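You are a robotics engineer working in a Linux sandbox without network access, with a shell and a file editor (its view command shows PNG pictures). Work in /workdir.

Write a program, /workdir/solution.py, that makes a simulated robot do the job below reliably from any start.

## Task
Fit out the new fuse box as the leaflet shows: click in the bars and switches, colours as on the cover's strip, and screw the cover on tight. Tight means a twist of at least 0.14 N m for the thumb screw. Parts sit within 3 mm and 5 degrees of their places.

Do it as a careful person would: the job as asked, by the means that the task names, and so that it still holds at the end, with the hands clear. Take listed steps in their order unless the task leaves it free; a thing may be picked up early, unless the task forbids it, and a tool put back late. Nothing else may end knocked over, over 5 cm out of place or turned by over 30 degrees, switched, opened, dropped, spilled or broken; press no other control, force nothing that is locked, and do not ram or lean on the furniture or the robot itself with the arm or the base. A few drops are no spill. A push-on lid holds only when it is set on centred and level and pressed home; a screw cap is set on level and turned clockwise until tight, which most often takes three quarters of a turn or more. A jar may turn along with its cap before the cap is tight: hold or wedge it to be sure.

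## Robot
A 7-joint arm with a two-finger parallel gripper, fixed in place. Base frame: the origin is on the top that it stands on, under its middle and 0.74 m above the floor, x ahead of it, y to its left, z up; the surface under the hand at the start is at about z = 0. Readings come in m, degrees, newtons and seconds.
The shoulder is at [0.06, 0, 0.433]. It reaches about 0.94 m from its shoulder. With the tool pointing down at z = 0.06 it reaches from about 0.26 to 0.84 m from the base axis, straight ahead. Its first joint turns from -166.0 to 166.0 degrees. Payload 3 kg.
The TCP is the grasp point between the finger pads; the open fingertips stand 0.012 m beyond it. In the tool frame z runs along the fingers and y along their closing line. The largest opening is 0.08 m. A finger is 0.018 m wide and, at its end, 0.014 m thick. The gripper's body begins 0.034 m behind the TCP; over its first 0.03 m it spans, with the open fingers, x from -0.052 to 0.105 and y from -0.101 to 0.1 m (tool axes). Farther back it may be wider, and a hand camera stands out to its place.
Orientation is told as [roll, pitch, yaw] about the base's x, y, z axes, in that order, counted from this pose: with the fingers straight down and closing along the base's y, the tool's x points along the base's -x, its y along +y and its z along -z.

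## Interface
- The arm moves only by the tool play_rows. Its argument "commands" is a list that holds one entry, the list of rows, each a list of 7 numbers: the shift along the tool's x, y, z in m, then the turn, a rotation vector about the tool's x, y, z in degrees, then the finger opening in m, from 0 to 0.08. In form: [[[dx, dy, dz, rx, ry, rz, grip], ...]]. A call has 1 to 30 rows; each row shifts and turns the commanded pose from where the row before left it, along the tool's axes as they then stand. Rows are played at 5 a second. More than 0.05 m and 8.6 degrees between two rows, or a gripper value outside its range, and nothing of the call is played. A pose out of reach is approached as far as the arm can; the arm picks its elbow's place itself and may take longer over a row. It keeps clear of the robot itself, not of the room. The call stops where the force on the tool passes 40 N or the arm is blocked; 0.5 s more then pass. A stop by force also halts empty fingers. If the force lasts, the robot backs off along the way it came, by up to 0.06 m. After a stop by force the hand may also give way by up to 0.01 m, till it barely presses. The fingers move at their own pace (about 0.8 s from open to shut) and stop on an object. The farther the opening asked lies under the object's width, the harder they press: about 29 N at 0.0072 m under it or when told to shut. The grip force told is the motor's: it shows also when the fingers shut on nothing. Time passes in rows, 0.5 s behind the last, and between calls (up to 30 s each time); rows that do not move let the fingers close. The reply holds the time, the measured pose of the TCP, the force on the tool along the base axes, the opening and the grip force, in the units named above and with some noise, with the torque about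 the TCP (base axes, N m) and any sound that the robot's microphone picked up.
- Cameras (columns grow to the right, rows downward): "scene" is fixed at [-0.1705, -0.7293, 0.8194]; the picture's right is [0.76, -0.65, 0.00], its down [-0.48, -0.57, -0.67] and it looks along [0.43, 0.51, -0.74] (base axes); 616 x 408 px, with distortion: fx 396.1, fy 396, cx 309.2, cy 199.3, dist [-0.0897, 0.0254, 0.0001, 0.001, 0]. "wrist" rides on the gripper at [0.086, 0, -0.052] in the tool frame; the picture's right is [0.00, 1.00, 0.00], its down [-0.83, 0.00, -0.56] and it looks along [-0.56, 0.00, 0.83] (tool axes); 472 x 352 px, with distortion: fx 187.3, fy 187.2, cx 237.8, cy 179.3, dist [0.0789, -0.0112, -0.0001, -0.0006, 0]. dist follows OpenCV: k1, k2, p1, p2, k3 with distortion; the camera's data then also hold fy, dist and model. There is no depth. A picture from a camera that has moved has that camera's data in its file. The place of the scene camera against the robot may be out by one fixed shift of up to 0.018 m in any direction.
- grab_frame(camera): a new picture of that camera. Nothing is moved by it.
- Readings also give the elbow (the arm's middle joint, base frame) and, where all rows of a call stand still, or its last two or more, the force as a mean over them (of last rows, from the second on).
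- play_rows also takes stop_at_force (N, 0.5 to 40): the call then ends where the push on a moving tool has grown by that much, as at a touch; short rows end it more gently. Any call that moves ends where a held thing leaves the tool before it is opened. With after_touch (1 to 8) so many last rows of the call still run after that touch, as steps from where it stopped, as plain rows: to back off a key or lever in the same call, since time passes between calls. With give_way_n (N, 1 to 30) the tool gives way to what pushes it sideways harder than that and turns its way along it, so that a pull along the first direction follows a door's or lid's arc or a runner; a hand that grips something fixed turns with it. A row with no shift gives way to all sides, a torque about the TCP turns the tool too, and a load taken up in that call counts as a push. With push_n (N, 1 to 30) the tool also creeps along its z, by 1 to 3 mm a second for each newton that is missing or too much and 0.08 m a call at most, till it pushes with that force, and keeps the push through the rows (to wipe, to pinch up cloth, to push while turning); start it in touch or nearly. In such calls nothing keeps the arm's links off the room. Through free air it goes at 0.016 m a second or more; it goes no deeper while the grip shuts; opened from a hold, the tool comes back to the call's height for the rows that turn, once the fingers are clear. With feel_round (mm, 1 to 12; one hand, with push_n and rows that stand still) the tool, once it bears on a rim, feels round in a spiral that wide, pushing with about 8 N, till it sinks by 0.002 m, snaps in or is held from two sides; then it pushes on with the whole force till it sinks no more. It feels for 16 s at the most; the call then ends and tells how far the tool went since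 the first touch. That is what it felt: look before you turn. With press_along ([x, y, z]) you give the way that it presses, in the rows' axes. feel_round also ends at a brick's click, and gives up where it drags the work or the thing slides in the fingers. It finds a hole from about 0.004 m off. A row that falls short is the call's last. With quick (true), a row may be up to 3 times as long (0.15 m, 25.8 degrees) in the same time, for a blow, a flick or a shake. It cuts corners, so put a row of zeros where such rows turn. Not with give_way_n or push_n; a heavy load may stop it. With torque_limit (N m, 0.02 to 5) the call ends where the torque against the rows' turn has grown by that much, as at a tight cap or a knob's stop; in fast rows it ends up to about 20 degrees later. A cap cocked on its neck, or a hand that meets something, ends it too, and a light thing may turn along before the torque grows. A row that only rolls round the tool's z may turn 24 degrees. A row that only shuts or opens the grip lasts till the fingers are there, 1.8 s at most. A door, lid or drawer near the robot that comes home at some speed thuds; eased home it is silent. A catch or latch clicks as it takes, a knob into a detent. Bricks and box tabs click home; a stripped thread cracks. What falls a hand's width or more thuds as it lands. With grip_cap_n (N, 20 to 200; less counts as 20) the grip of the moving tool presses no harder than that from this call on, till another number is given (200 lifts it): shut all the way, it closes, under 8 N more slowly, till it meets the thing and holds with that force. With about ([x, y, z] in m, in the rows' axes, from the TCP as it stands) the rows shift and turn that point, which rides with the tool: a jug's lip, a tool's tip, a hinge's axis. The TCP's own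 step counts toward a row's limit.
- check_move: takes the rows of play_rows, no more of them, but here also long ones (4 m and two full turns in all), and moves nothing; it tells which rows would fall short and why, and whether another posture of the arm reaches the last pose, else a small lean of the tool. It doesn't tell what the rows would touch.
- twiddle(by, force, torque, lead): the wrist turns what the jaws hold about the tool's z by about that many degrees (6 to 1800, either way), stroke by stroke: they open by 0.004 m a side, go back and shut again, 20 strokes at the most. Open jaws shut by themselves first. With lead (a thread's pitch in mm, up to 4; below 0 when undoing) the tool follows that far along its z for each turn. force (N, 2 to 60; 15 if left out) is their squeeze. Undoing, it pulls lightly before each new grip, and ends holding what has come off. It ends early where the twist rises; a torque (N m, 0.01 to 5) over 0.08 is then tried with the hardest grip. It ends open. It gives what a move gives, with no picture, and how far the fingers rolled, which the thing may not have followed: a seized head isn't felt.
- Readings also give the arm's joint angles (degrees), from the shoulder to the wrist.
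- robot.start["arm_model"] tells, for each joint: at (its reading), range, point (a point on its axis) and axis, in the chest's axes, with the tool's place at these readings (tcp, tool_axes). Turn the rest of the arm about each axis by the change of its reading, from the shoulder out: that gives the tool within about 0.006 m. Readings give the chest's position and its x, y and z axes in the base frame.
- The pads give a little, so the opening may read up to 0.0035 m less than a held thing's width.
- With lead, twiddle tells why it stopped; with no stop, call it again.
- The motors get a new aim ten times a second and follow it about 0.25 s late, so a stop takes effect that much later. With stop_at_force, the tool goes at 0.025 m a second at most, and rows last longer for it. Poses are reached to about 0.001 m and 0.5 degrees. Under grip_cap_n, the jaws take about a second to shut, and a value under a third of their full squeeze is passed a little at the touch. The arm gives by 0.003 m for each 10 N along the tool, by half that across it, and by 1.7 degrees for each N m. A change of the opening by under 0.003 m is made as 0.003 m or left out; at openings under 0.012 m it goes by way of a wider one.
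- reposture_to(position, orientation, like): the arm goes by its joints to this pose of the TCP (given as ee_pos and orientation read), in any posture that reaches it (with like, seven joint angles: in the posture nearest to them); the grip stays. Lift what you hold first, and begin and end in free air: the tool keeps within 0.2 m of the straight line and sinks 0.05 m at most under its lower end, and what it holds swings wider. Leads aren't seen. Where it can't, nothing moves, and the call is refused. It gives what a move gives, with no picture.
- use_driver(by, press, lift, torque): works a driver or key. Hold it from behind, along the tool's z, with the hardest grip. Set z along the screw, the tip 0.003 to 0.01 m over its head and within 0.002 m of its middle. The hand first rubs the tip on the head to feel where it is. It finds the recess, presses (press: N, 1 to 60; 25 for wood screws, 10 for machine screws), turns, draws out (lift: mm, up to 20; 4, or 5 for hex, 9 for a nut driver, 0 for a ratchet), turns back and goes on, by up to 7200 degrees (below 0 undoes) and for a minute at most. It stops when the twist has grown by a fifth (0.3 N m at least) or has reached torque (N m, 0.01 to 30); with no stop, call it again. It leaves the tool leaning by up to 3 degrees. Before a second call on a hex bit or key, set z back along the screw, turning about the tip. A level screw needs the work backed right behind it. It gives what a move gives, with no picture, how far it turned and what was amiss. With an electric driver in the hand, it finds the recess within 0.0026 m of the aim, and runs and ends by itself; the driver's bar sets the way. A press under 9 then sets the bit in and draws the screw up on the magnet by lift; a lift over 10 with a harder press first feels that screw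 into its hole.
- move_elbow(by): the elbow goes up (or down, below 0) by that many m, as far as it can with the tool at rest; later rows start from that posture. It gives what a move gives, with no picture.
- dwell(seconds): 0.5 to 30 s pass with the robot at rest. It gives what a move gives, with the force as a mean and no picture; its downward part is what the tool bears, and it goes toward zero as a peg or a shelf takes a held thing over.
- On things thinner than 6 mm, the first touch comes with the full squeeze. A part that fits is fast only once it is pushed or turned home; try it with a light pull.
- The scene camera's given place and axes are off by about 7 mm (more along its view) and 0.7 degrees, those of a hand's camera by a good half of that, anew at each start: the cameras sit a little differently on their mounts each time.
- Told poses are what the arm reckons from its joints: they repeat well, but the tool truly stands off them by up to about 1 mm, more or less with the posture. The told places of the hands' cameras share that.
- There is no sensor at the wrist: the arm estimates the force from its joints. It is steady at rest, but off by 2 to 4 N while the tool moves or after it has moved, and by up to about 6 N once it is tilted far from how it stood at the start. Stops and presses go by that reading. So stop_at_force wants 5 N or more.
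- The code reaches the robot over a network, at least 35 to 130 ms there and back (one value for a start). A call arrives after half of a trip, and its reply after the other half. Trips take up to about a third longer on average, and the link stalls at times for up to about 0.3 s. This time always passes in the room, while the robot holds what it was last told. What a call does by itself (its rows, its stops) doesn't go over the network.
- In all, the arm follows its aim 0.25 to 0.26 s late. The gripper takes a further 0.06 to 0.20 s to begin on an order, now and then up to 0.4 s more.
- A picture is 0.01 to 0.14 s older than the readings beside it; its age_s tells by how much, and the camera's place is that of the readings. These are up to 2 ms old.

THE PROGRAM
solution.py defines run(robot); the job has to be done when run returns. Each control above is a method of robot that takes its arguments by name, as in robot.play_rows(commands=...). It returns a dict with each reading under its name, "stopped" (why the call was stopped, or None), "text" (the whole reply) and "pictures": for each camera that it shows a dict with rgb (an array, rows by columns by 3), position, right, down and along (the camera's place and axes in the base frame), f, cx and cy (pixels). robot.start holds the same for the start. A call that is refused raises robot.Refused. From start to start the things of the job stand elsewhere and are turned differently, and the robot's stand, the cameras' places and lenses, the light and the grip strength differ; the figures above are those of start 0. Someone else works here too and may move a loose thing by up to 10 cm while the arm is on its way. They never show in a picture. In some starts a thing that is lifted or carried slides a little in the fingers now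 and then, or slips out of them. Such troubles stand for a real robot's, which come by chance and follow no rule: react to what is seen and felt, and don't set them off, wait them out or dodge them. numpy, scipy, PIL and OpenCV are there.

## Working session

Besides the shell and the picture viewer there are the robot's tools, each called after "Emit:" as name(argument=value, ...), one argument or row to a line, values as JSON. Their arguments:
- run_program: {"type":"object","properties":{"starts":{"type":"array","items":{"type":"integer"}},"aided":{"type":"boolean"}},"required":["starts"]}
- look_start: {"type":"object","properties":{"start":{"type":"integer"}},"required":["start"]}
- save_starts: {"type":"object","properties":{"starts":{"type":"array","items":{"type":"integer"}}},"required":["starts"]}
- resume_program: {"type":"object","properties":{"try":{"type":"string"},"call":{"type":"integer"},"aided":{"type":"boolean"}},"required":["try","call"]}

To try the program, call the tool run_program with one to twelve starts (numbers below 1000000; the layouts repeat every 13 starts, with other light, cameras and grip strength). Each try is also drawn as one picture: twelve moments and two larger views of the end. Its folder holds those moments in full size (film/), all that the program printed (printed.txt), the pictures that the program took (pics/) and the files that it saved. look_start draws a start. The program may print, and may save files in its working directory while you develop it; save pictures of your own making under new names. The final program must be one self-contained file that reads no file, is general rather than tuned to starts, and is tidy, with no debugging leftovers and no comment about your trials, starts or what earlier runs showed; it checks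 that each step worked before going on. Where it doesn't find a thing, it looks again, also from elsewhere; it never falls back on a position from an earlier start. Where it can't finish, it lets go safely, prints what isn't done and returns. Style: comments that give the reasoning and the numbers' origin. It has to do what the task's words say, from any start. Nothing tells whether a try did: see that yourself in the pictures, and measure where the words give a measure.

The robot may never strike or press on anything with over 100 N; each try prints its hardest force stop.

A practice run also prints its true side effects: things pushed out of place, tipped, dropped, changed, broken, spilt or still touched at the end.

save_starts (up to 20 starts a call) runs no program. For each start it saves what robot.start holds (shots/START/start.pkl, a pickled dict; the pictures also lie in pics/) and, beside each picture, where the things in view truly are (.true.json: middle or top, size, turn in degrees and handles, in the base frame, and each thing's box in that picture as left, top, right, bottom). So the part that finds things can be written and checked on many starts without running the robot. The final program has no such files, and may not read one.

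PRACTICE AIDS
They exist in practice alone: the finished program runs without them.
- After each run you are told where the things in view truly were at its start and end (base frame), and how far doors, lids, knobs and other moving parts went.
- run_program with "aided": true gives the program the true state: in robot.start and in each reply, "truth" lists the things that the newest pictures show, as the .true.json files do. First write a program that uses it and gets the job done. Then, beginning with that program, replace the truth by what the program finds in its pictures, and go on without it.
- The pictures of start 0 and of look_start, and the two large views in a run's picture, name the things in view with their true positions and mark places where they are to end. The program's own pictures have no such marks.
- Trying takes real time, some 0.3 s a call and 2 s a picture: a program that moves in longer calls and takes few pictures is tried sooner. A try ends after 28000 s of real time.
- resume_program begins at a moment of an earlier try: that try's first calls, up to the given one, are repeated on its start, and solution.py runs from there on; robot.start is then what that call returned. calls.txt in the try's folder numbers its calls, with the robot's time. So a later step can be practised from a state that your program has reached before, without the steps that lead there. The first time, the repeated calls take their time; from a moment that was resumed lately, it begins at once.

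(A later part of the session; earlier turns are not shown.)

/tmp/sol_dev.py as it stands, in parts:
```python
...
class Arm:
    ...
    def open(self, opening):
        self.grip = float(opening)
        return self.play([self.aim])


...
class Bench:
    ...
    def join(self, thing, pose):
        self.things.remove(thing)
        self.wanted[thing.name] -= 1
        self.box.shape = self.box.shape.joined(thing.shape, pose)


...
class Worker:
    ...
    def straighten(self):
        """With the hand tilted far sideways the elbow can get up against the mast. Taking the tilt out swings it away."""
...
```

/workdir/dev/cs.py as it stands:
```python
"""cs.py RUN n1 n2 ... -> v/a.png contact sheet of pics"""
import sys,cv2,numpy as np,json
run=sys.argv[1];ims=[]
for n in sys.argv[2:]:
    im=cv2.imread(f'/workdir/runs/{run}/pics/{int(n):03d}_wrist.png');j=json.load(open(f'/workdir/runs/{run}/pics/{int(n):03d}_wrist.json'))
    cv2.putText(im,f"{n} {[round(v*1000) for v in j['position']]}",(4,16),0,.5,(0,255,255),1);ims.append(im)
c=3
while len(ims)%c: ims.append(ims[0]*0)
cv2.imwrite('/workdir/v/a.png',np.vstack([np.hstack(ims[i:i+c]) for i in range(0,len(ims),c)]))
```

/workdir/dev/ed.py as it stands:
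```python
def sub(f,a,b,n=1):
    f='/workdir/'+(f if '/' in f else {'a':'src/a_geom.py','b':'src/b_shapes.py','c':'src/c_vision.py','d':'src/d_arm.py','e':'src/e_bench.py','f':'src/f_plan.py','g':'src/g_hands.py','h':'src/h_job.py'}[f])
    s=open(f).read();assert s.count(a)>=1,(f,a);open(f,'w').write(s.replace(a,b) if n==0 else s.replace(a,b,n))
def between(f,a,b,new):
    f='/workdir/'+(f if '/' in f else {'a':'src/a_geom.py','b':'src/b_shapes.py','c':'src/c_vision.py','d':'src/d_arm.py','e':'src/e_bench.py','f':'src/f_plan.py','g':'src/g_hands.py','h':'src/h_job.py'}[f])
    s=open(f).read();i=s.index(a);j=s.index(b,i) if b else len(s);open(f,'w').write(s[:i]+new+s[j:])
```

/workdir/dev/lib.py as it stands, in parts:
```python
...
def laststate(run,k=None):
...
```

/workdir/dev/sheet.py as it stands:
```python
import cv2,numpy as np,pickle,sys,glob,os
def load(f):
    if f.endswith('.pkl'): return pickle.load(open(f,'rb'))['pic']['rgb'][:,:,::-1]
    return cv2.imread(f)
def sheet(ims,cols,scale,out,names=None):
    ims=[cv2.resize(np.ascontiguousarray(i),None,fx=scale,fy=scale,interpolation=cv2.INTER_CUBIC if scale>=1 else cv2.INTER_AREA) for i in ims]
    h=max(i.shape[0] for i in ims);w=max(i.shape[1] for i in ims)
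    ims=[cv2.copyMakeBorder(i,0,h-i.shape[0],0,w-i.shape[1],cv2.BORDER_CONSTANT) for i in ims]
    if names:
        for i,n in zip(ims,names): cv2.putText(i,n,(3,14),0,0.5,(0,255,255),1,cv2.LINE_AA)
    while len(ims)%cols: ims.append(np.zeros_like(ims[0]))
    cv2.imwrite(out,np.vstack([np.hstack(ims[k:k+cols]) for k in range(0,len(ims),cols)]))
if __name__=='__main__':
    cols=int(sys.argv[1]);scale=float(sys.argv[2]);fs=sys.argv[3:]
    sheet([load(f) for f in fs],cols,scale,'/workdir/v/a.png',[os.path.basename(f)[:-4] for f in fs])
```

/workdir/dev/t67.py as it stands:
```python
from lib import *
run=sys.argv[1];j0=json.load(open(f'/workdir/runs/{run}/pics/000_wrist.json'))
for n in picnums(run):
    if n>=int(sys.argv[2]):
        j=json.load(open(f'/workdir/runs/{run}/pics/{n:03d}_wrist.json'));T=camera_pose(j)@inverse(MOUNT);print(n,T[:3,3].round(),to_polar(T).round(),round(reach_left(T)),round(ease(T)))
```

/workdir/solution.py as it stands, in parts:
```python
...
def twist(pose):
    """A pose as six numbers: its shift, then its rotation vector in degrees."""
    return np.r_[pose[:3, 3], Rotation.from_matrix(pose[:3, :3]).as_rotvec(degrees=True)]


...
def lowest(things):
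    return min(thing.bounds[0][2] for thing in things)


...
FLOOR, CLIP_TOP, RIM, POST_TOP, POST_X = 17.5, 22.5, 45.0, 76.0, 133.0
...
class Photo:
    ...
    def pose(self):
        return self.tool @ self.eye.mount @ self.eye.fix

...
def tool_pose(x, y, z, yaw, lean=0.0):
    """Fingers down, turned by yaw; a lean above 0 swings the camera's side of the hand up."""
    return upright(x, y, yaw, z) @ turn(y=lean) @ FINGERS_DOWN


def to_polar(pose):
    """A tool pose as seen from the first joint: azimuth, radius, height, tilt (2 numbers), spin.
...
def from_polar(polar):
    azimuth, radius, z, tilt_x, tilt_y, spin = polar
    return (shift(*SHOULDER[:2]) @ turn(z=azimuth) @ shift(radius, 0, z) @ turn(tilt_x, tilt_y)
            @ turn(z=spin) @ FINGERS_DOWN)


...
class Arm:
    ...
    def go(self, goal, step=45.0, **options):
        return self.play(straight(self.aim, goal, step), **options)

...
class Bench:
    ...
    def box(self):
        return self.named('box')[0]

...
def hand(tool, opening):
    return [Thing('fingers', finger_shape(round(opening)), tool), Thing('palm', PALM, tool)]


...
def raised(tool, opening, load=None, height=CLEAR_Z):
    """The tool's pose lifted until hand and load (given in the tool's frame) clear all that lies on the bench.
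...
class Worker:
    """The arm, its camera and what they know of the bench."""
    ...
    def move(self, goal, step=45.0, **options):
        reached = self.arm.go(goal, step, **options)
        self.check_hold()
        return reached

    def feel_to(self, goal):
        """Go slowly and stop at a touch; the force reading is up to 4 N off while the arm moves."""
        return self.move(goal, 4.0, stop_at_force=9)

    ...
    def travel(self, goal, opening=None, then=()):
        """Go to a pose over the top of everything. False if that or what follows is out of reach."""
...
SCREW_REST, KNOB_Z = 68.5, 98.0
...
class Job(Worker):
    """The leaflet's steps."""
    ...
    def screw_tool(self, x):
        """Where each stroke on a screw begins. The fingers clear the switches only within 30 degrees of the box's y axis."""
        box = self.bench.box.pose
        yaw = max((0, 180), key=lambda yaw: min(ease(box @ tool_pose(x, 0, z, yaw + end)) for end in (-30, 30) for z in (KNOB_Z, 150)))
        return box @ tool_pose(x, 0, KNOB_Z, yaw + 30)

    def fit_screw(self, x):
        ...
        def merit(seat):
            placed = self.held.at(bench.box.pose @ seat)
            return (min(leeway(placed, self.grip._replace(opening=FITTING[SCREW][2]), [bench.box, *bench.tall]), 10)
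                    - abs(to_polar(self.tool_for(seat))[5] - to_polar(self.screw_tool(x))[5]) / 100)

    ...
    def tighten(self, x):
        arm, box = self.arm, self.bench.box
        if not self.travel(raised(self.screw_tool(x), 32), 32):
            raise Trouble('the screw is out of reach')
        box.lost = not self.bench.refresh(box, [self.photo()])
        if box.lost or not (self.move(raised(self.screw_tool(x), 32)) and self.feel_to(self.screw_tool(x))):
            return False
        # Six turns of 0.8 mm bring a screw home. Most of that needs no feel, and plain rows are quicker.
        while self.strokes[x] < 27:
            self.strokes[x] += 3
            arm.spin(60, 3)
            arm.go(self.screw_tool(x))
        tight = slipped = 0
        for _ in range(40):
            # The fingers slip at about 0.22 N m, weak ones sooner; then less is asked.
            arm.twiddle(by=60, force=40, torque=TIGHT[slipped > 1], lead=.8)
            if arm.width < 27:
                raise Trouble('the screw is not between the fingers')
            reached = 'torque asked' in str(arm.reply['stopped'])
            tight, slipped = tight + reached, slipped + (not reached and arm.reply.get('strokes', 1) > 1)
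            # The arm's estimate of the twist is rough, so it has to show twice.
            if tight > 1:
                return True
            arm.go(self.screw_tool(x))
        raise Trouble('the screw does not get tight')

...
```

View /workdir/v/a.png

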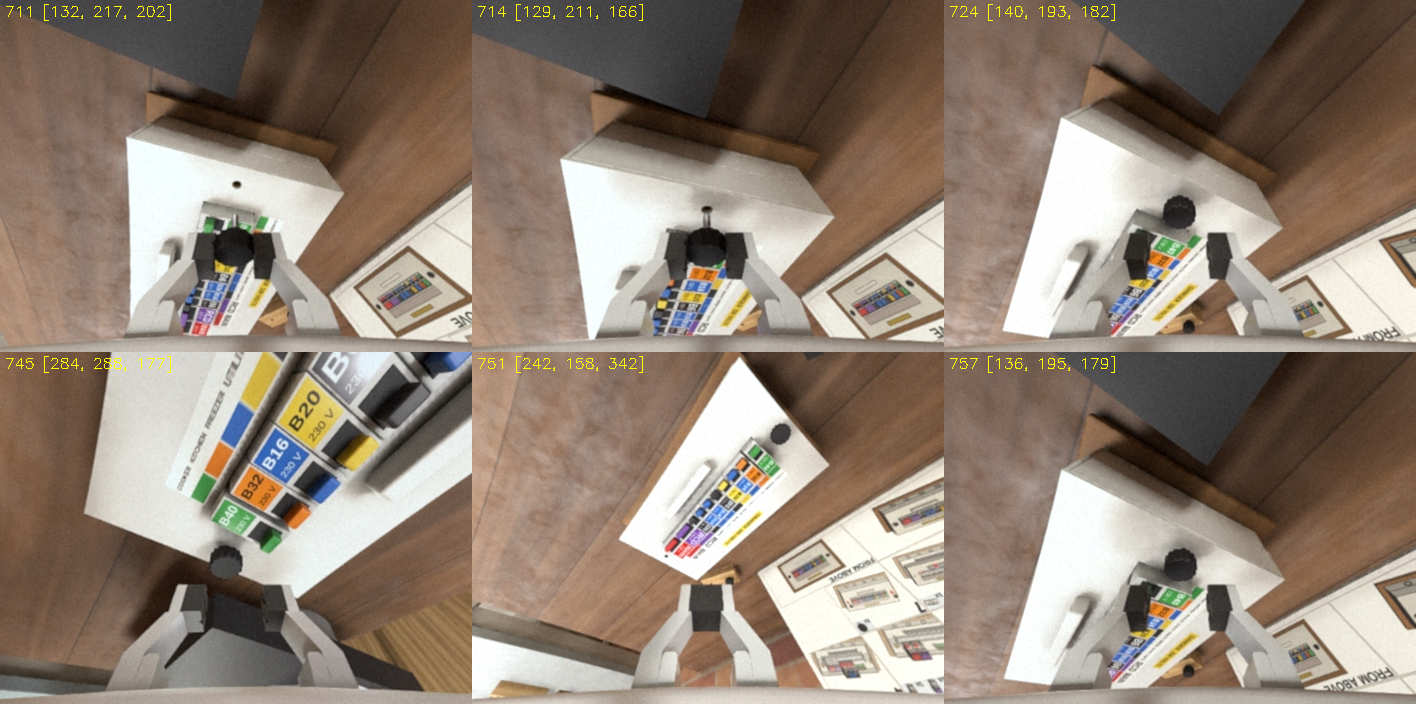

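```bash
cd /workdir; cat > dev/e_.py <<'EOF'
from ed import *
sub('h','''        """Where each stroke on a screw begins. The fingers clear the switches only within 30 degrees of the box's y axis."""''',
'''        """Where in the box each stroke on a screw begins. The fingers clear the switches only within 30 degrees of its y axis."""''')
sub('h',"        return box @ tool_pose(x, 0, KNOB_Z, yaw + 30)","        return tool_pose(x, 0, KNOB_Z, yaw + 30)")
sub('h',"to_polar(self.screw_tool(x))[5]) / 100)","to_polar(bench.box.pose @ self.screw_tool(x))[5]) / 100)")
sub('h',"""        arm, box = self.arm, self.bench.box
        if not self.travel(raised(self.screw_tool(x), 32), 32):""","""        arm, box, start = self.arm, self.bench.box, self.screw_tool(x)
        if not self.travel(raised(box.pose @ start, 32), 32):""")
sub('h',"(self.move(raised(self.screw_tool(x), 32)) and self.feel_to(self.screw_tool(x)))","(self.move(raised(box.pose @ start, 32)) and self.feel_to(box.pose @ start))")
sub('h',"arm.go(self.screw_tool(x))","arm.go(box.pose @ start)",0)
EOF
(cd dev; python e_.py); grep -n "screw_tool\|@ start" src/*.py; cat > dev/t68.py <<'EOF'
from lib import *
eye,b,tb=laststate('034_start62')
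class A: pass
w=Worker.__new__(Worker);w.bench=b;w.held=w.grip=None;w.arm=A();w.arm.width=43.
w.arm.aim=from_polar([57.3,461.4,170.7,-44.3,7.2,-99.7])
w.arm.play=lambda way:print([(to_polar(p).round().tolist(),round(lowest(hand(p,43)))) for p in way[::2]+way[-1:]])
w.straighten()
j=Job.__new__(Job);j.bench=b;print(twist(b.box.pose@j.screw_tool(-POST_X)))
EOF
(cd dev; python t68.py); python dev/mk.py final; awk 'length>135' solution.py | wc -l; rm -rf src_044; cp -r src src_044; cp solution.py src_044/final_solution.txt; diff src_042/final_solution.txt solution.py
```

```text
src/e_bench.py:205:            moved = thing.at(thing.pose @ start)
src/h_job.py:256:    def screw_tool(self, x):
src/h_job.py:270:                    - abs(to_polar(self.tool_for(seat))[5] - to_polar(bench.box.pose @ self.screw_tool(x))[5]) / 100)
src/h_job.py:286:        arm, box, start = self.arm, self.bench.box, self.screw_tool(x)
src/h_job.py:287:        if not self.travel(raised(box.pose @ start, 32), 32):
src/h_job.py:290:        if box.lost or not (self.move(raised(box.pose @ start, 32)) and self.feel_to(box.pose @ start)):
src/h_job.py:296:            arm.go(box.pose @ start)
src/h_job.py:308:            arm.go(box.pose @ start)
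[([57.0, 461.0, 176.0, -38.0, 6.0, -95.0], 145), ([57.0, 461.0, 188.0, -25.0, 4.0, -87.0], 170), ([57.0, 461.0, 199.0, -13.0, 2.0, -78.0], 183), ([57.0, 461.0, 211.0, -0.0, -0.0, -70.0], 199), ([57.0, 461.0, 211.0, -0.0, -0.0, -70.0], 199)]
[ 385.1   351.81   97.99  145.61 -105.71   -0.14]
0
1565a1566
>                 hemmed_in = not arm.reply['stopped']
1566a1568,1569
>                 if hemmed_in:
>                     self.straighten()
1578a1582,1591
>     def straighten(self):
>         """With the hand tilted far sideways the elbow can get up against the mast. Taking the tilt out swings it away."""
>         azimuth, radius, z, aside, _, spin = to_polar(self.arm.aim)
>         for inward in (0, 60, 120) if abs(aside) > 10 else ():
>             pose = off_mast(from_polar([azimuth, np.clip(radius - inward, 360, 650), z + 40, 0, 0, np.clip(spin, -70, 160)]))
>             way = arc(self.arm.aim, raised(pose, self.arm.width, self.load, TRAVEL_Z + 30))
>             if all(room(hand(tool, self.arm.width), self.bench.tall, 4) > 2 for tool in way):
>                 self.arm.play(way)
>                 return
> 
2117c2130
<         """Where each stroke on a screw begins. The fingers clear the switches only within 30 degrees of the box's y axis."""
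---
>         """Where in the box each stroke on a screw begins. The fingers clear the switches only within 30 degrees of its y axis."""
2120c2133
<         return box @ tool_pose(x, 0, KNOB_Z, yaw + 30)
---
>         return tool_pose(x, 0, KNOB_Z, yaw + 30)
2130c2143
<                     - abs(to_polar(self.tool_for(seat))[5] - to_polar(self.screw_tool(x))[5]) / 100)
---
>                     - abs(to_polar(self.tool_for(seat))[5] - to_polar(bench.box.pose @ self.screw_tool(x))[5]) / 100)
2146,2147c2159,2160
<         arm, box = self.arm, self.bench.box
<         if not self.travel(raised(self.screw_tool(x), 32), 32):
---
>         arm, box, start = self.arm, self.bench.box, self.screw_tool(x)
>         if not self.travel(raised(box.pose @ start, 32), 32):
2150c2163
<         if box.lost or not (self.move(raised(self.screw_tool(x), 32)) and self.feel_to(self.screw_tool(x))):
---
>         if box.lost or not (self.move(raised(box.pose @ start, 32)) and self.feel_to(box.pose @ start)):
2156c2169
<             arm.go(self.screw_tool(x))
---
>             arm.go(box.pose @ start)
2168c2181
<             arm.go(self.screw_tool(x))
---
>             arm.go(box.pose @ start)
```

Emit:
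run_program(
  starts=[92,93,94,95,96,97],
  aided=false,
)

```text
start 92: the program ran to its end; ended at 1606 s after 786 calls; force stops 2, the hardest at 40 N; side effects: none; picture: runs/044_start92/film.png
truly, at the start (base frame, m): back box middle [0.232, -0.077, 0.038], turned -91.0 degrees; front cover middle [0.18, 0.33, 0.025], turned -69.0 degrees; busbar middle [0.404, -0.108, 0.012], turned -86.0 degrees; earth bar middle [0.369, 0.19, 0.015], turned -126.0 degrees; neutral bar middle [0.375, 0.279, 0.015], turned -116.0 degrees; mains isolator middle [0.157, -0.307, 0.035], turned -89.0 degrees; trip unit middle [0.309, -0.297, 0.035], turned -102.0 degrees; black circuit breaker middle [0.441, -0.38, 0.035], turned -83.0 degrees; blue circuit breaker middle [0.207, -0.362, 0.035], turned -91.0 degrees; blue circuit breaker middle [0.388, -0.507, 0.035], turned -69.0 degrees; black circuit breaker middle [0.172, -0.446, 0.035], turned -82.0 degrees; yellow circuit breaker middle [0.331, -0.375, 0.035], turned -91.0 degrees; blue circuit breaker middle [0.222, -0.53, 0.035], turned -66.0 degrees; orange circuit breaker middle [0.293, -0.447, 0.035], turned -98.0 degrees; green circuit breaker middle [0.168, -0.4, 0.035], turned -85.0 degrees; thumb screw middle [0.457, -0.184, 0.023], turned -75.0 degrees
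truly, at the end (base frame, m): back box middle [0.378, 0.093, 0.038], turned -92.0 degrees; front cover middle [0.378, 0.093, 0.071], turned -92.0 degrees; mains isolator middle [0.375, 0.002, 0.066], turned -92.0 degrees; trip unit middle [0.376, 0.038, 0.066], turned -92.0 degrees; black circuit breaker middle [0.377, 0.065, 0.066], turned -92.0 degrees; blue circuit breaker middle [0.377, 0.083, 0.066], turned -92.0 degrees; blue circuit breaker middle [0.38, 0.156, 0.066], turned -92.0 degrees; black circuit breaker middle [0.379, 0.119, 0.066], turned -92.0 degrees; yellow circuit breaker middle [0.379, 0.138, 0.066], turned -92.0 degrees; blue circuit breaker middle [0.378, 0.101, 0.066], turned -92.0 degrees; orange circuit breaker middle [0.38, 0.174, 0.067], turned -92.0 degrees; green circuit breaker middle [0.381, 0.192, 0.066], turned -92.0 degrees; thumb screw middle [0.383, 0.225, 0.08], turned -66.0 degrees; thumb screw middle [0.373, -0.04, 0.08], turned 64.0 degrees; leaflet middle [0.627, -0.053, 0.133], turned -87.0 degrees; screw rack middle [0.464, -0.208, 0.011], turned -75.0 degrees

start 93: the program ran to its end; ended at 1513 s after 729 calls; force stops 0; side effects: none; picture: runs/044_start93/film.png
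truly, at the start (base frame, m): back box middle [0.536, 0.214, 0.038], turned -140.0 degrees; front cover middle [0.738, 0.525, 0.025], turned -114.0 degrees; busbar middle [0.663, 0.105, 0.012], turned -111.0 degrees; earth bar middle [0.776, 0.225, 0.015], turned -130.0 degrees; neutral bar middle [0.868, 0.227, 0.015], turned -134.0 degrees; mains isolator middle [0.362, 0.077, 0.035], turned -137.0 degrees; trip unit middle [0.435, -0.002, 0.035], turned -123.0 degrees; black circuit breaker middle [0.537, -0.122, 0.035], turned -162.0 degrees; blue circuit breaker middle [0.238, 0.093, 0.035], turned -118.0 degrees; blue circuit breaker middle [0.374, -0.249, 0.035], turned -110.0 degrees; black circuit breaker middle [0.277, -0.049, 0.035], turned -132.0 degrees; yellow circuit breaker middle [0.39, -0.099, 0.035], turned -144.0 degrees; blue circuit breaker middle [0.222, -0.124, 0.035], turned -105.0 degrees; orange circuit breaker middle [0.335, -0.135, 0.035], turned -139.0 degrees; green circuit breaker middle [0.323, -0.007, 0.035], turned -122.0 degrees; thumb screw middle [0.625, -0.032, 0.023], turned -140.0 degrees
truly, at the end (base frame, m): back box middle [0.533, 0.213, 0.038], turned -140.0 degrees; front cover middle [0.532, 0.212, 0.071], turned -140.0 degrees; mains isolator middle [0.464, 0.155, 0.066], turned -140.0 degrees; trip unit middle [0.492, 0.178, 0.066], turned -140.0 degrees; black circuit breaker middle [0.512, 0.196, 0.066], turned -140.0 degrees; blue circuit breaker middle [0.526, 0.207, 0.066], turned -140.0 degrees; blue circuit breaker middle [0.54, 0.219, 0.066], turned -140.0 degrees; black circuit breaker middle [0.553, 0.23, 0.066], turned -140.0 degrees; yellow circuit breaker middle [0.567, 0.242, 0.066], turned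 -140.0 degrees; blue circuit breaker middle [0.581, 0.253, 0.066], turned -140.0 degrees; orange circuit breaker middle [0.594, 0.265, 0.066], turned -140.0 degrees; green circuit breaker middle [0.608, 0.276, 0.066], turned -140.0 degrees; thumb screw middle [0.634, 0.298, 0.08], turned -140.0 degrees; thumb screw middle [0.431, 0.127, 0.08], turned -154.0 degrees; screw rack middle [0.606, -0.048, 0.011], turned -140.0 degrees

start 94: the program ran to its end; ended at 2059 s after 985 calls; force stops 1, the hardest at 43 N; side effects: none; picture: runs/044_start94/film.png
truly, at the start (base frame, m): back box middle [0.253, -0.144, 0.038], turned -86.0 degrees; front cover middle [0.236, 0.234, 0.025], turned -75.0 degrees; busbar middle [0.427, -0.162, 0.012], turned -106.0 degrees; earth bar middle [0.421, -0.012, 0.015], turned -118.0 degrees; neutral bar middle [0.499, 0.062, 0.015], turned -108.0 degrees; mains isolator middle [0.172, -0.387, 0.035], turned -96.0 degrees; trip unit middle [0.284, -0.395, 0.035], turned -110.0 degrees; black circuit breaker middle [0.373, -0.502, 0.035], turned -83.0 degrees; blue circuit breaker middle [0.16, -0.452, 0.035], turned -72.0 degrees; blue circuit breaker middle [0.443, -0.604, 0.035], turned -51.0 degrees; black circuit breaker middle [0.179, -0.536, 0.035], turned -96.0 degrees; yellow circuit breaker middle [0.387, -0.445, 0.035], turned -107.0 degrees; blue circuit breaker middle [0.079, -0.578, 0.035], turned -96.0 degrees; orange circuit breaker middle [0.291, -0.594, 0.035], turned -102.0 degrees; green circuit breaker middle [0.21, -0.497, 0.035], turned -90.0 degrees; thumb screw middle [0.45, -0.295, 0.023], turned -57.0 degrees
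truly, at the end (base frame, m): back box middle [0.394, -0.011, 0.038], turned -86.0 degrees; front cover middle [0.395, -0.012, 0.071], turned -86.0 degrees; mains isolator middle [0.401, -0.102, 0.066], turned -86.0 degrees; trip unit middle [0.398, -0.066, 0.066], turned -85.0 degrees; black circuit breaker middle [0.396, -0.038, 0.066], turned -85.0 degrees; blue circuit breaker middle [0.395, -0.021, 0.066], turned -85.0 degrees; blue circuit breaker middle [0.393, -0.003, 0.066], turned -85.0 degrees; black circuit breaker middle [0.392, 0.015, 0.066], turned -85.0 degrees; yellow circuit breaker middle [0.391, 0.033, 0.066], turned -85.0 degrees; blue circuit breaker middle [0.389, 0.051, 0.066], turned -85.0 degrees; orange circuit breaker middle [0.388, 0.069, 0.066], turned -85.0 degrees; green circuit breaker middle [0.386, 0.087, 0.066], turned -86.0 degrees; thumb screw middle [0.384, 0.121, 0.08], turned 136.0 degrees; thumb screw middle [0.404, -0.144, 0.08], turned 76.0 degrees; leaflet middle [0.634, -0.151, 0.133], turned -91.0 degrees; screw rack middle [0.463, -0.316, 0.011], turned -57.0 degrees

start 95: the program ran to its end; ended at 1639 s after 808 calls; force stops 3, the hardest at 55 N; side effects: none; picture: runs/044_start95/film.png
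truly, at the start (base frame, m): back box middle [0.267, -0.059, 0.038], turned -99.0 degrees; front cover middle [0.198, 0.318, 0.025], turned -72.0 degrees; busbar middle [0.438, 0.006, 0.012], turned -90.0 degrees; earth bar middle [0.487, 0.1, 0.015], turned -93.0 degrees; neutral bar middle [0.403, 0.257, 0.015], turned -105.0 degrees; mains isolator middle [0.211, -0.293, 0.035], turned -93.0 degrees; trip unit middle [0.34, -0.296, 0.035], turned -93.0 degrees; black circuit breaker middle [0.312, -0.403, 0.035], turned -85.0 degrees; blue circuit breaker middle [0.128, -0.351, 0.035], turned -85.0 degrees; blue circuit breaker middle [0.451, -0.485, 0.035], turned -111.0 degrees; black circuit breaker middle [0.316, -0.489, 0.035], turned -78.0 degrees; yellow circuit breaker middle [0.359, -0.353, 0.035], turned -80.0 degrees; blue circuit breaker middle [0.122, -0.503, 0.035], turned -73.0 degrees; orange circuit breaker middle [0.416, -0.431, 0.035], turned -90.0 degrees; green circuit breaker middle [0.137, -0.41, 0.035], turned -119.0 degrees; thumb screw middle [0.477, -0.153, 0.023], turned -96.0 degrees
truly, at the end (base frame, m): back box middle [0.37, 0.096, 0.038], turned -98.0 degrees; front cover middle [0.37, 0.097, 0.071], turned -97.0 degrees; mains isolator middle [0.359, 0.007, 0.067], turned -97.0 degrees; trip unit middle [0.363, 0.043, 0.066], turned -97.0 degrees; black circuit breaker middle [0.367, 0.07, 0.066], turned -97.0 degrees; blue circuit breaker middle [0.369, 0.087, 0.066], turned -97.0 degrees; blue circuit breaker middle [0.371, 0.105, 0.066], turned -98.0 degrees; black circuit breaker middle [0.374, 0.123, 0.066], turned -97.0 degrees; yellow circuit breaker middle [0.376, 0.141, 0.066], turned -98.0 degrees; blue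 circuit breaker middle [0.378, 0.159, 0.066], turned -98.0 degrees; orange circuit breaker middle [0.381, 0.177, 0.066], turned -97.0 degrees; green circuit breaker middle [0.383, 0.194, 0.066], turned -98.0 degrees; thumb screw middle [0.388, 0.228, 0.08], turned 30.0 degrees; thumb screw middle [0.353, -0.036, 0.08], turned 50.0 degrees; screw rack middle [0.474, -0.178, 0.011], turned -96.0 degrees; leaflet middle [0.63, -0.061, 0.133], turned -89.0 degrees

start 96: the program ran to its end; ended at 1655 s after 844 calls; force stops 0; side effects: fb screw1 on the floor; picture: runs/044_start96/film.png
truly, at the start (base frame, m): back box middle [0.258, -0.158, 0.038], turned -103.0 degrees; front cover middle [0.242, 0.252, 0.025], turned -108.0 degrees; busbar middle [0.431, -0.155, 0.012], turned -84.0 degrees; earth bar middle [0.433, 0.02, 0.015], turned -59.0 degrees; neutral bar middle [0.479, 0.135, 0.015], turned -119.0 degrees; mains isolator middle [0.149, -0.389, 0.035], turned -108.0 degrees; trip unit middle [0.253, -0.392, 0.035], turned -90.0 degrees; black circuit breaker middle [0.399, -0.491, 0.035], turned -87.0 degrees; blue circuit breaker middle [0.222, -0.455, 0.035], turned -93.0 degrees; blue circuit breaker middle [0.422, -0.602, 0.035], turned -120.0 degrees; black circuit breaker middle [0.112, -0.501, 0.035], turned -122.0 degrees; yellow circuit breaker middle [0.408, -0.445, 0.035], turned -101.0 degrees; blue circuit breaker middle [0.236, -0.622, 0.035], turned -105.0 degrees; orange circuit breaker middle [0.31, -0.532, 0.035], turned -86.0 degrees; green circuit breaker middle [0.21, -0.508, 0.035], turned -91.0 degrees; thumb screw middle [0.433, -0.275, 0.023], turned -90.0 degrees
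truly, at the end (base frame, m): back box middle [0.27, -0.301, 0.038], turned -98.0 degrees; front cover middle [0.27, -0.302, 0.071], turned -98.0 degrees; mains isolator middle [0.258, -0.391, 0.066], turned -98.0 degrees; trip unit middle [0.262, -0.356, 0.066], turned -98.0 degrees; black circuit breaker middle [0.274, -0.274, 0.066], turned -98.0 degrees; blue circuit breaker middle [0.271, -0.292, 0.066], turned -98.0 degrees; blue circuit breaker middle [0.269, -0.31, 0.066], turned -98.0 degrees; black circuit breaker middle [0.266, -0.328, 0.066], turned -97.0 degrees; yellow circuit breaker middle [0.276, -0.257, 0.066], turned -98.0 degrees; blue circuit breaker middle [0.279, -0.239, 0.066], turned -98.0 degrees; orange circuit breaker middle [0.281, -0.221, 0.066], turned -98.0 degrees; green circuit breaker middle [0.284, -0.203, 0.066], turned -98.0 degrees; thumb screw middle [0.289, -0.17, 0.08], turned -163.0 degrees; screw rack middle [0.434, -0.299, 0.011], turned -90.0 degrees; leaflet middle [0.598, -0.243, 0.133], turned -84.0 degrees
Not done: tightening a thumb screw and all after it, because the screw is not between the fingers.

start 97: the program ran to its end; ended at 1433 s after 706 calls; force stops 0; side effects: none; picture: runs/044_start97/film.png
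truly, at the start (base frame, m): back box middle [0.288, -0.173, 0.038], turned -92.0 degrees; front cover middle [0.22, 0.187, 0.025], turned -83.0 degrees; busbar middle [0.425, -0.134, 0.012], turned -84.0 degrees; earth bar middle [0.378, 0.095, 0.015], turned -90.0 degrees; neutral bar middle [0.426, 0.094, 0.015], turned -98.0 degrees; mains isolator middle [0.084, -0.285, 0.035], turned -57.0 degrees; trip unit middle [0.346, -0.393, 0.035], turned -91.0 degrees; black circuit breaker middle [0.343, -0.492, 0.035], turned -80.0 degrees; blue circuit breaker middle [0.09, -0.38, 0.035], turned -84.0 degrees; blue circuit breaker middle [0.416, -0.588, 0.035], turned -105.0 degrees; black circuit breaker middle [0.103, -0.445, 0.035], turned -113.0 degrees; yellow circuit breaker middle [0.243, -0.419, 0.035], turned -81.0 degrees; blue circuit breaker middle [0.266, -0.642, 0.035], turned -114.0 degrees; orange circuit breaker middle [0.461, -0.435, 0.035], turned -73.0 degrees; green circuit breaker middle [0.121, -0.521, 0.035], turned -122.0 degrees; thumb screw middle [0.45, -0.287, 0.023], turned -97.0 degrees
truly, at the end (base frame, m): back box middle [0.285, -0.311, 0.038], turned -92.0 degrees; front cover middle [0.285, -0.311, 0.071], turned -92.0 degrees; mains isolator middle [0.282, -0.402, 0.066], turned -92.0 degrees; trip unit middle [0.283, -0.366, 0.066], turned -92.0 degrees; black circuit breaker middle [0.285, -0.284, 0.066], turned -91.0 degrees; blue circuit breaker middle [0.284, -0.321, 0.066], turned -91.0 degrees; blue circuit breaker middle [0.285, -0.302, 0.066], turned -92.0 degrees; black circuit breaker middle [0.284, -0.338, 0.066], turned -91.0 degrees; yellow circuit breaker middle [0.286, -0.266, 0.066], turned -92.0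 degrees; blue circuit breaker middle [0.286, -0.248, 0.066], turned -92.0 degrees; orange circuit breaker middle [0.287, -0.231, 0.066], turned -91.0 degrees; green circuit breaker middle [0.288, -0.212, 0.066], turned -91.0 degrees; thumb screw middle [0.28, -0.444, 0.08], turned -170.0 degrees; thumb screw middle [0.289, -0.178, 0.08], turned 11.0 degrees; screw rack middle [0.447, -0.312, 0.011], turned -96.0 degrees
```

```bash
cd /workdir; cd dev; python t67.py 044_start96 640 | sed -E 's/ +/ /g' | head -40; cd ..; python - <<'EOF'
L=[l.split() for l in open('/workdir/runs/044_start96/calls.txt') if l[0].isdigit()]
print(' '.join(f"{L[i][0]}:{L[i][3][:4]}:{float(L[i][1])-float(L[i-1][1]):.1f}" for i in range(640,760)))
EOF
```

```text
645 [261. 242. 290.] [ 50. 315. 290. 0. -0. -0.] 23 23
651 [247. 292. 127.] [ 57. 347. 127. -0. -0. 15.] 65 65
661 [ 224. -294. 162.] [-61. 337. 162. 0. -0. 143.] 44 44
664 [ 225. -294. 114.] [-61. 337. 114. -0. 0. 142.] 61 61
678 [ 433. -275. 127.] [-36. 463. 127. 0. -0. 35.] 140 140
686 [ 290. -171. 148.] [-37. 287. 148. 0. 2. -32.] 7 7
689 [ 290. -171. 118.] [-37. 286. 118. -0. 0. -32.] 14 14
704 [ 290. -170. 127.] [-36. 286. 127. 0. 0. 148.] 9 9
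756 [ 433. -323. 127.] [-41. 493. 127. -0. 0. 8.] 150 150
765 [ 250. -433. 146.] [-66. 473. 146. 1. 0. -2.] 152 152
770 [ 253. -438. 148.] [-66. 479. 148. 2. 44. -2.] 221 221
773 [ 253. -438. 117.] [-66. 478. 117. 2. 44. -2.] 221 221
783 [ 251. -433. 126.] [-66. 473. 126. 0. -0. -2.] 142 142
809 [ 252. -433. 127.] [-66. 474. 127. 0. 0. -2.] 144 144
817 [ 252. -434. 127.] [-66. 474. 127. 0. 0. -2.] 145 145
824 [ 252. -433. 127.] [-66. 474. 127. -0. 0. -2.] 143 143
831 [ 251. -434. 127.] [-66. 474. 127. 0. 0. -2.] 145 145
838 [ 252. -433. 127.] [-66. 474. 127. 1. -0. -2.] 143 143
845 [ 251. -433. 127.] [-66. 474. 127. -0. -0. -2.] 143 143
852 [ 251. -433. 127.] [-66. 474. 127. 0. 0. -2.] 144 144
860 [ 252. -434. 127.] [-66. 474. 127. 0. 0. -2.] 144 144
867 [ 252. -433. 127.] [-66. 473. 127. 0. 0. -2.] 144 144
874 [ 252. -433. 127.] [-66. 474. 127. -0. 0. -2.] 143 143
881 [ 252. -433. 127.] [-66. 474. 127. -0. -0. -2.] 142 142
888 [ 252. -433. 127.] [-66. 474. 127. 0. -0. -2.] 142 142
895 [ 252. -434. 127.] [-66. 474. 127. 0. -0. -2.] 143 143
641:play:2.6 642:play:0.8 643:play:0.8 644:play:0.9 645:play:0.8 646:play:7.0 647:play:1.1 648:play:1.0 649:play:0.9 650:play:1.6 651:play:5.1 652:repo:1.5 653:chec:0.1 654:play:1.7 655:grab:0.1 656:play:5.2 657:play:2.3 658:play:8.4 659:play:0.8 660:play:8.9 661:play:0.9 662:play:9.1 663:play:0.8 664:play:9.1 665:play:0.8 666:play:9.3 667:play:0.8 668:play:8.7 669:play:0.8 670:play:9.2 671:play:0.9 672:play:9.2 673:play:0.9 674:play:8.5 675:play:0.9 676:twid:6.4 677:play:2.2 678:twid:6.5 679:play:2.2 680:twid:6.2 681:play:2.2 682:twid:6.5 683:play:2.2 684:twid:6.5 685:play:2.2 686:twid:6.2 687:play:2.2 688:twid:6.4 689:play:2.3 690:twid:6.4 691:play:2.3 692:twid:6.4 693:play:2.3 694:twid:12.5 695:play:1.2 696:twid:12.7 697:play:1.0 698:play:2.7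 699:repo:1.7 700:play:3.7 701:repo:1.5 702:chec:0.1 703:play:1.2 704:grab:0.1 705:play:2.5 706:play:5.1 707:play:1.2 708:play:1.8 709:play:1.7 710:chec:0.1 711:play:1.3 712:grab:0.1 713:play:2.9 714:play:1.9 715:chec:0.1 716:play:1.3 717:grab:0.1 718:play:2.9 719:play:2.2 720:grab:0.1 721:play:2.8 722:play:8.1 723:play:1.1 724:play:1.0 725:play:1.0 726:play:1.4 727:play:1.9 728:chec:0.1 729:play:1.2 730:grab:0.2 731:play:5.1 732:play:2.2 733:play:9.0 734:play:0.9 735:play:9.2 736:play:0.9 737:play:8.6 738:play:0.8 739:play:9.7 740:play:0.8 741:play:9.2 742:play:0.8 743:play:9.7 744:play:0.9 745:play:9.6 746:play:0.9 747:play:9.3 748:play:0.8 749:play:8.9 750:play:0.8 751:twid:2.4 752:play:1.1 753:chec:0.1 754:play:2.0 755:grab:0.1 756:play:4.6 757:play:2.3 758:twid:2.4 759:play:1.1 760:chec:0.1
```

View /workdir/runs/044_start96/film.png

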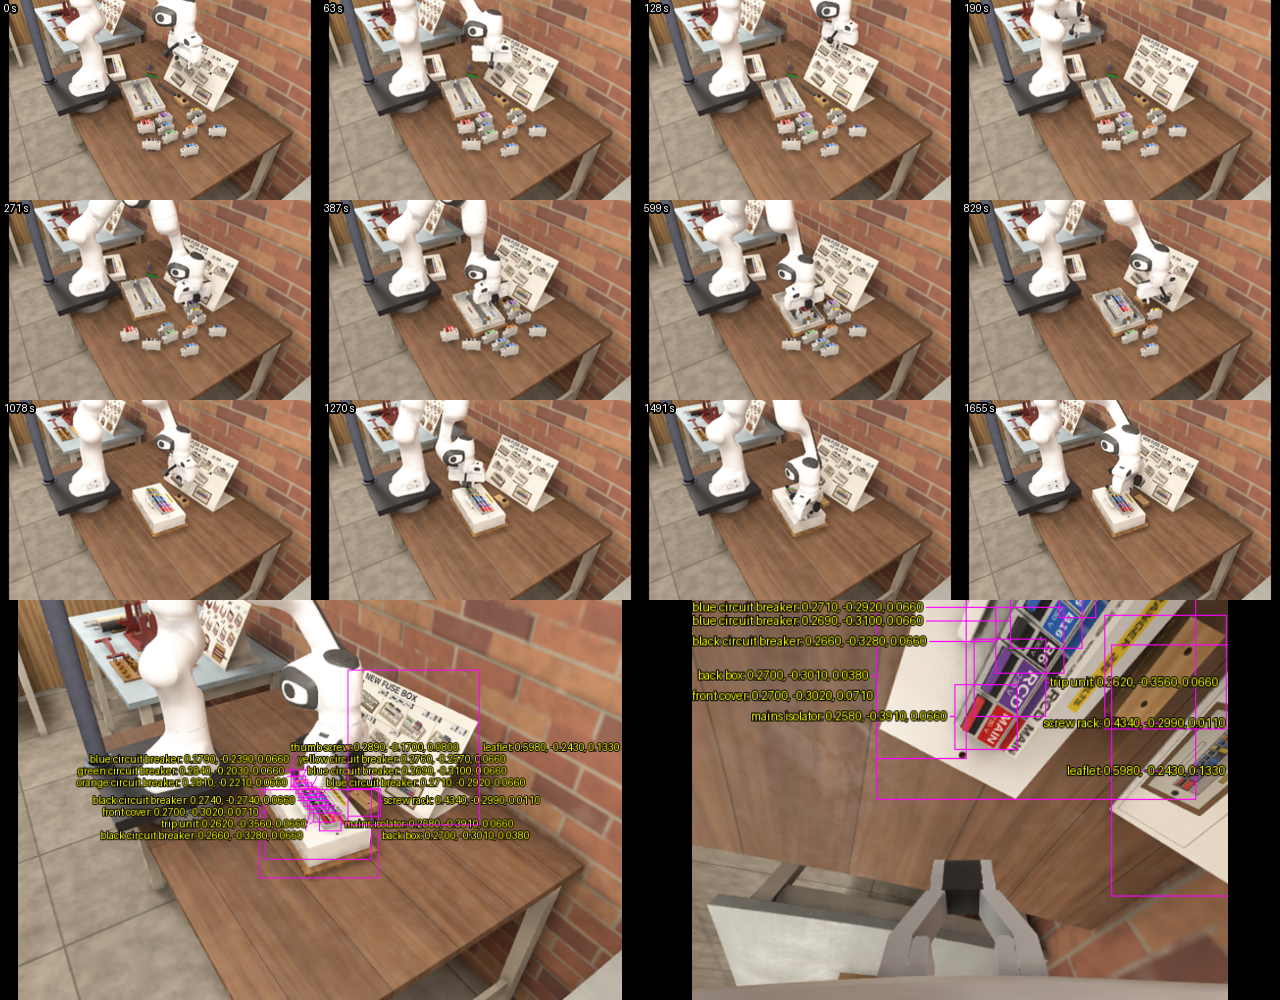

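```bash
cd /workdir; python dev/cs.py 044_start96 686 756 765 770 773 783; grep -n "def screw_shape" -A10 src/b_shapes.py; sed -n 120,216p src/c_vision.py
```

```text
216:def screw_shape():
217-    return Shape([rod(0, 0, 10.7, 19, 29, 'dark', 16), rod(0, 0, 2.5, 0, 19, 'steel', 8)])
218-
219-
220-@functools.cache
221-def finger_shape(opening, extra=0.0):
222-    """Both fingers in the tool frame: pads 18 x 14 up to 12 beyond the TCP, thicker behind them, then their slide."""
223-    parts = [block(-22, 22, -101, 101, -45, -34, 'dark')]
224-    for side in (-1, 1):
225-        for z0, z1, thick in ((-8, 12 + extra, 14), (-15, -8, 20), (-34, -15, 27)):
226-            parts.append(block(-9 - extra, 9 + extra, side * (opening / 2 - extra), side * (opening / 2 + thick + extra),
        step = np.log(colour[2].mean(1) / colour[1].mean(1))[:, None]
        self.across, self.change = across[good], (hue(colour[2]) - hue(colour[1]) + .3 * (step - step.clip(-.35, .35)))[good]
        # Between like colours only shading marks an edge, and it may go either way.
        tones = colour / (.7 + .3 * normal[..., 2:].clip(0))
        self.strong = (np.linalg.norm([tones[2] - tones[1], change], axis=2).min(0) > .27 * tones[1:].mean((0, 2)) + .05)[good]

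    def match(self, radius):
        """Look for each edge within radius pixels along its normal."""
        photo, pose = self.photo, self.thing.pose
        points = carry(pose, self.points)
        pixels = photo.project(points)
        along = unit(photo.project(points + self.tangents @ pose[:3, :3].T) - pixels)
        self.normals = along[:, ::-1] * (1, -1)
        self.normals *= np.sign(((photo.project(points + self.across) - pixels) * self.normals).sum(1))[:, None]
        steps = np.arange(-radius - 2.5, radius + 2.51, .5)
        line = pixels[:, None] + steps[:, None] * self.normals[:, None]
        profile = sum(photo.sample(line + k * along[:, None]) for k in (-1, 0, 1)) / 3
        # The lens blurs light, not pixel values; squaring undoes the gamma that would shift each edge.
        level = profile.mean((1, 2), keepdims=True)
        light, hues = (profile ** 2).mean(2, keepdims=True) / (2 * level * (level + .3) + .01), hue(profile)
        # The camera blurs hue more than brightness, so hue is compared over three pixels, brightness over one.
        fine = light[:, 4:-2] - light[:, 2:-4]
        slope = fine + .5 * (hues[:, 6:] - hues[:, :-6])
        wanted = (slope * unit(self.change)[:, None]).sum(2)
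        slope = np.where(self.strong[:, None], wanted + np.minimum(wanted, abs(fine[..., 0])), np.linalg.norm(slope, axis=2))
        before, peak, after, steps = slope[:, :-2], slope[:, 1:-1], slope[:, 2:], steps[4:-4]
        merit = np.where((peak >= before) & (peak > after), peak * np.exp(-.5 * (steps / (.6 * radius)) ** 2), -1)
        best = np.arange(len(points)), merit.argmax(1)
        before, peak, after = before[best], peak[best], after[best]
        self.offsets = steps[best[1]] + .25 * (before - after) / np.minimum(before - 2 * peak + after, -1e-6)
        self.found = (merit[best] > 0) & (peak > .03)
        self.weights = self.found * np.where(self.strong, 1, .4) * np.clip(peak / .15, 0, 1)
        self.targets = pixels + self.offsets[:, None] * self.normals

    def equations(self):
        """Misses in pixels and their rates of change with the thing's and the camera's six motions."""
        photo, pose = self.photo, self.thing.pose
        points = carry(pose, self.points)
        pixels = photo.project(points)
        pull = np.stack([((photo.project(points + step) - pixels) * self.normals).sum(1) * 10
                         for step in np.eye(3) / 10], 1)
        rates = [np.c_[push, np.radians(np.cross(local, push))] for push, local in (
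            (pull @ pose[:3, :3], self.points), (-pull @ photo.pose[:3, :3], carry(inverse(photo.pose), points)))]
        return ((pixels - self.targets) * self.normals).sum(1), *rates


# How far each of a thing's six motions (mm and degrees, in the base frame) is expected to be off.
ON_TABLE = (30, 30, .02, .02, .02, 15)


def fit(things, photos, others=(), slack=ON_TABLE, radii=(5, 3, 2, 2), calibrate=False, frame=np.eye(4)):
    """Move the things (and, to calibrate, the camera on its mount) until their edges lie on those in the photos.

    slack counts along the axes of frame. Returns for each thing the share of its clear edges
    that was found within a pixel, and their number."""
    eye, count = photos[0].eye, len(things)
    homes = [thing.pose for thing in things]
    stiffness = np.r_[np.tile(1 / np.array(slack, float) ** 2, count), np.array([8., 8, 8, 1, 1, 1]) ** -2 if calibrate else [1e9] * 6]
    axes = [np.kron(np.eye(2), home[:3, :3].T @ frame[:3, :3]) for home in homes]
    start, state = eye.fix, np.zeros(6 * count + 6)
    for index, radius in enumerate(radii):
        if index in (0, len(radii) // 2):
            outlines = [(k, Outline(photo, thing, [t for t in (*things, *others) if t is not thing]))
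                        for k, thing in enumerate(things) for photo in photos
                        if photo.inside(photo.project(carry(thing.pose, thing.shape.points[::20]))).any()]
            outlines = [(k, outline) for k, outline in outlines if len(outline.points)]
        for _, outline in outlines:
            outline.match(radius)
        for _ in range(3):
            matrix, vector = np.diag(stiffness), stiffness * state
            for k, outline in outlines:
                miss, own, camera = outline.equations()
                rates = np.c_[own @ axes[k], camera]
                # Neighbouring points err alike, so each counts as good to about a pixel only.
                weights = outline.weights / (1 + (miss / max(.4, radius / 4)) ** 2)
                slots = np.r_[6 * k:6 * k + 6, 6 * count:6 * count + 6]
                matrix[np.ix_(slots, slots)] += rates.T @ (rates * weights[:, None])
                vector[slots] += rates.T @ (miss * weights)
            state -= np.linalg.solve(matrix, vector)
            for k, thing in enumerate(things):
                thing.pose = homes[k] @ untwist(axes[k] @ state[6 * k:6 * k + 6])
            if calibrate:
                eye.fix = start @ untwist(state[-6:])
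    hits, totals = np.zeros(count), np.zeros(count)
    for k, outline in outlines:
        outline.match(2)
        hits[k] += (outline.strong & outline.found & (abs(outline.offsets) < 1)).sum()
        totals[k] += outline.strong.sum()
    return hits / np.maximum(totals, 1), totals


def shade(rgb):
    """Colours as brightness and two hue numbers, weighted so that a shadow changes them little."""
    level = rgb.mean(-1).clip(0) + .15
    return np.stack([.4 * np.log(level), (rgb[..., 0] - rgb[..., 1]) / level, (rgb[..., 1] - rgb[..., 2]) / level], -1)
```

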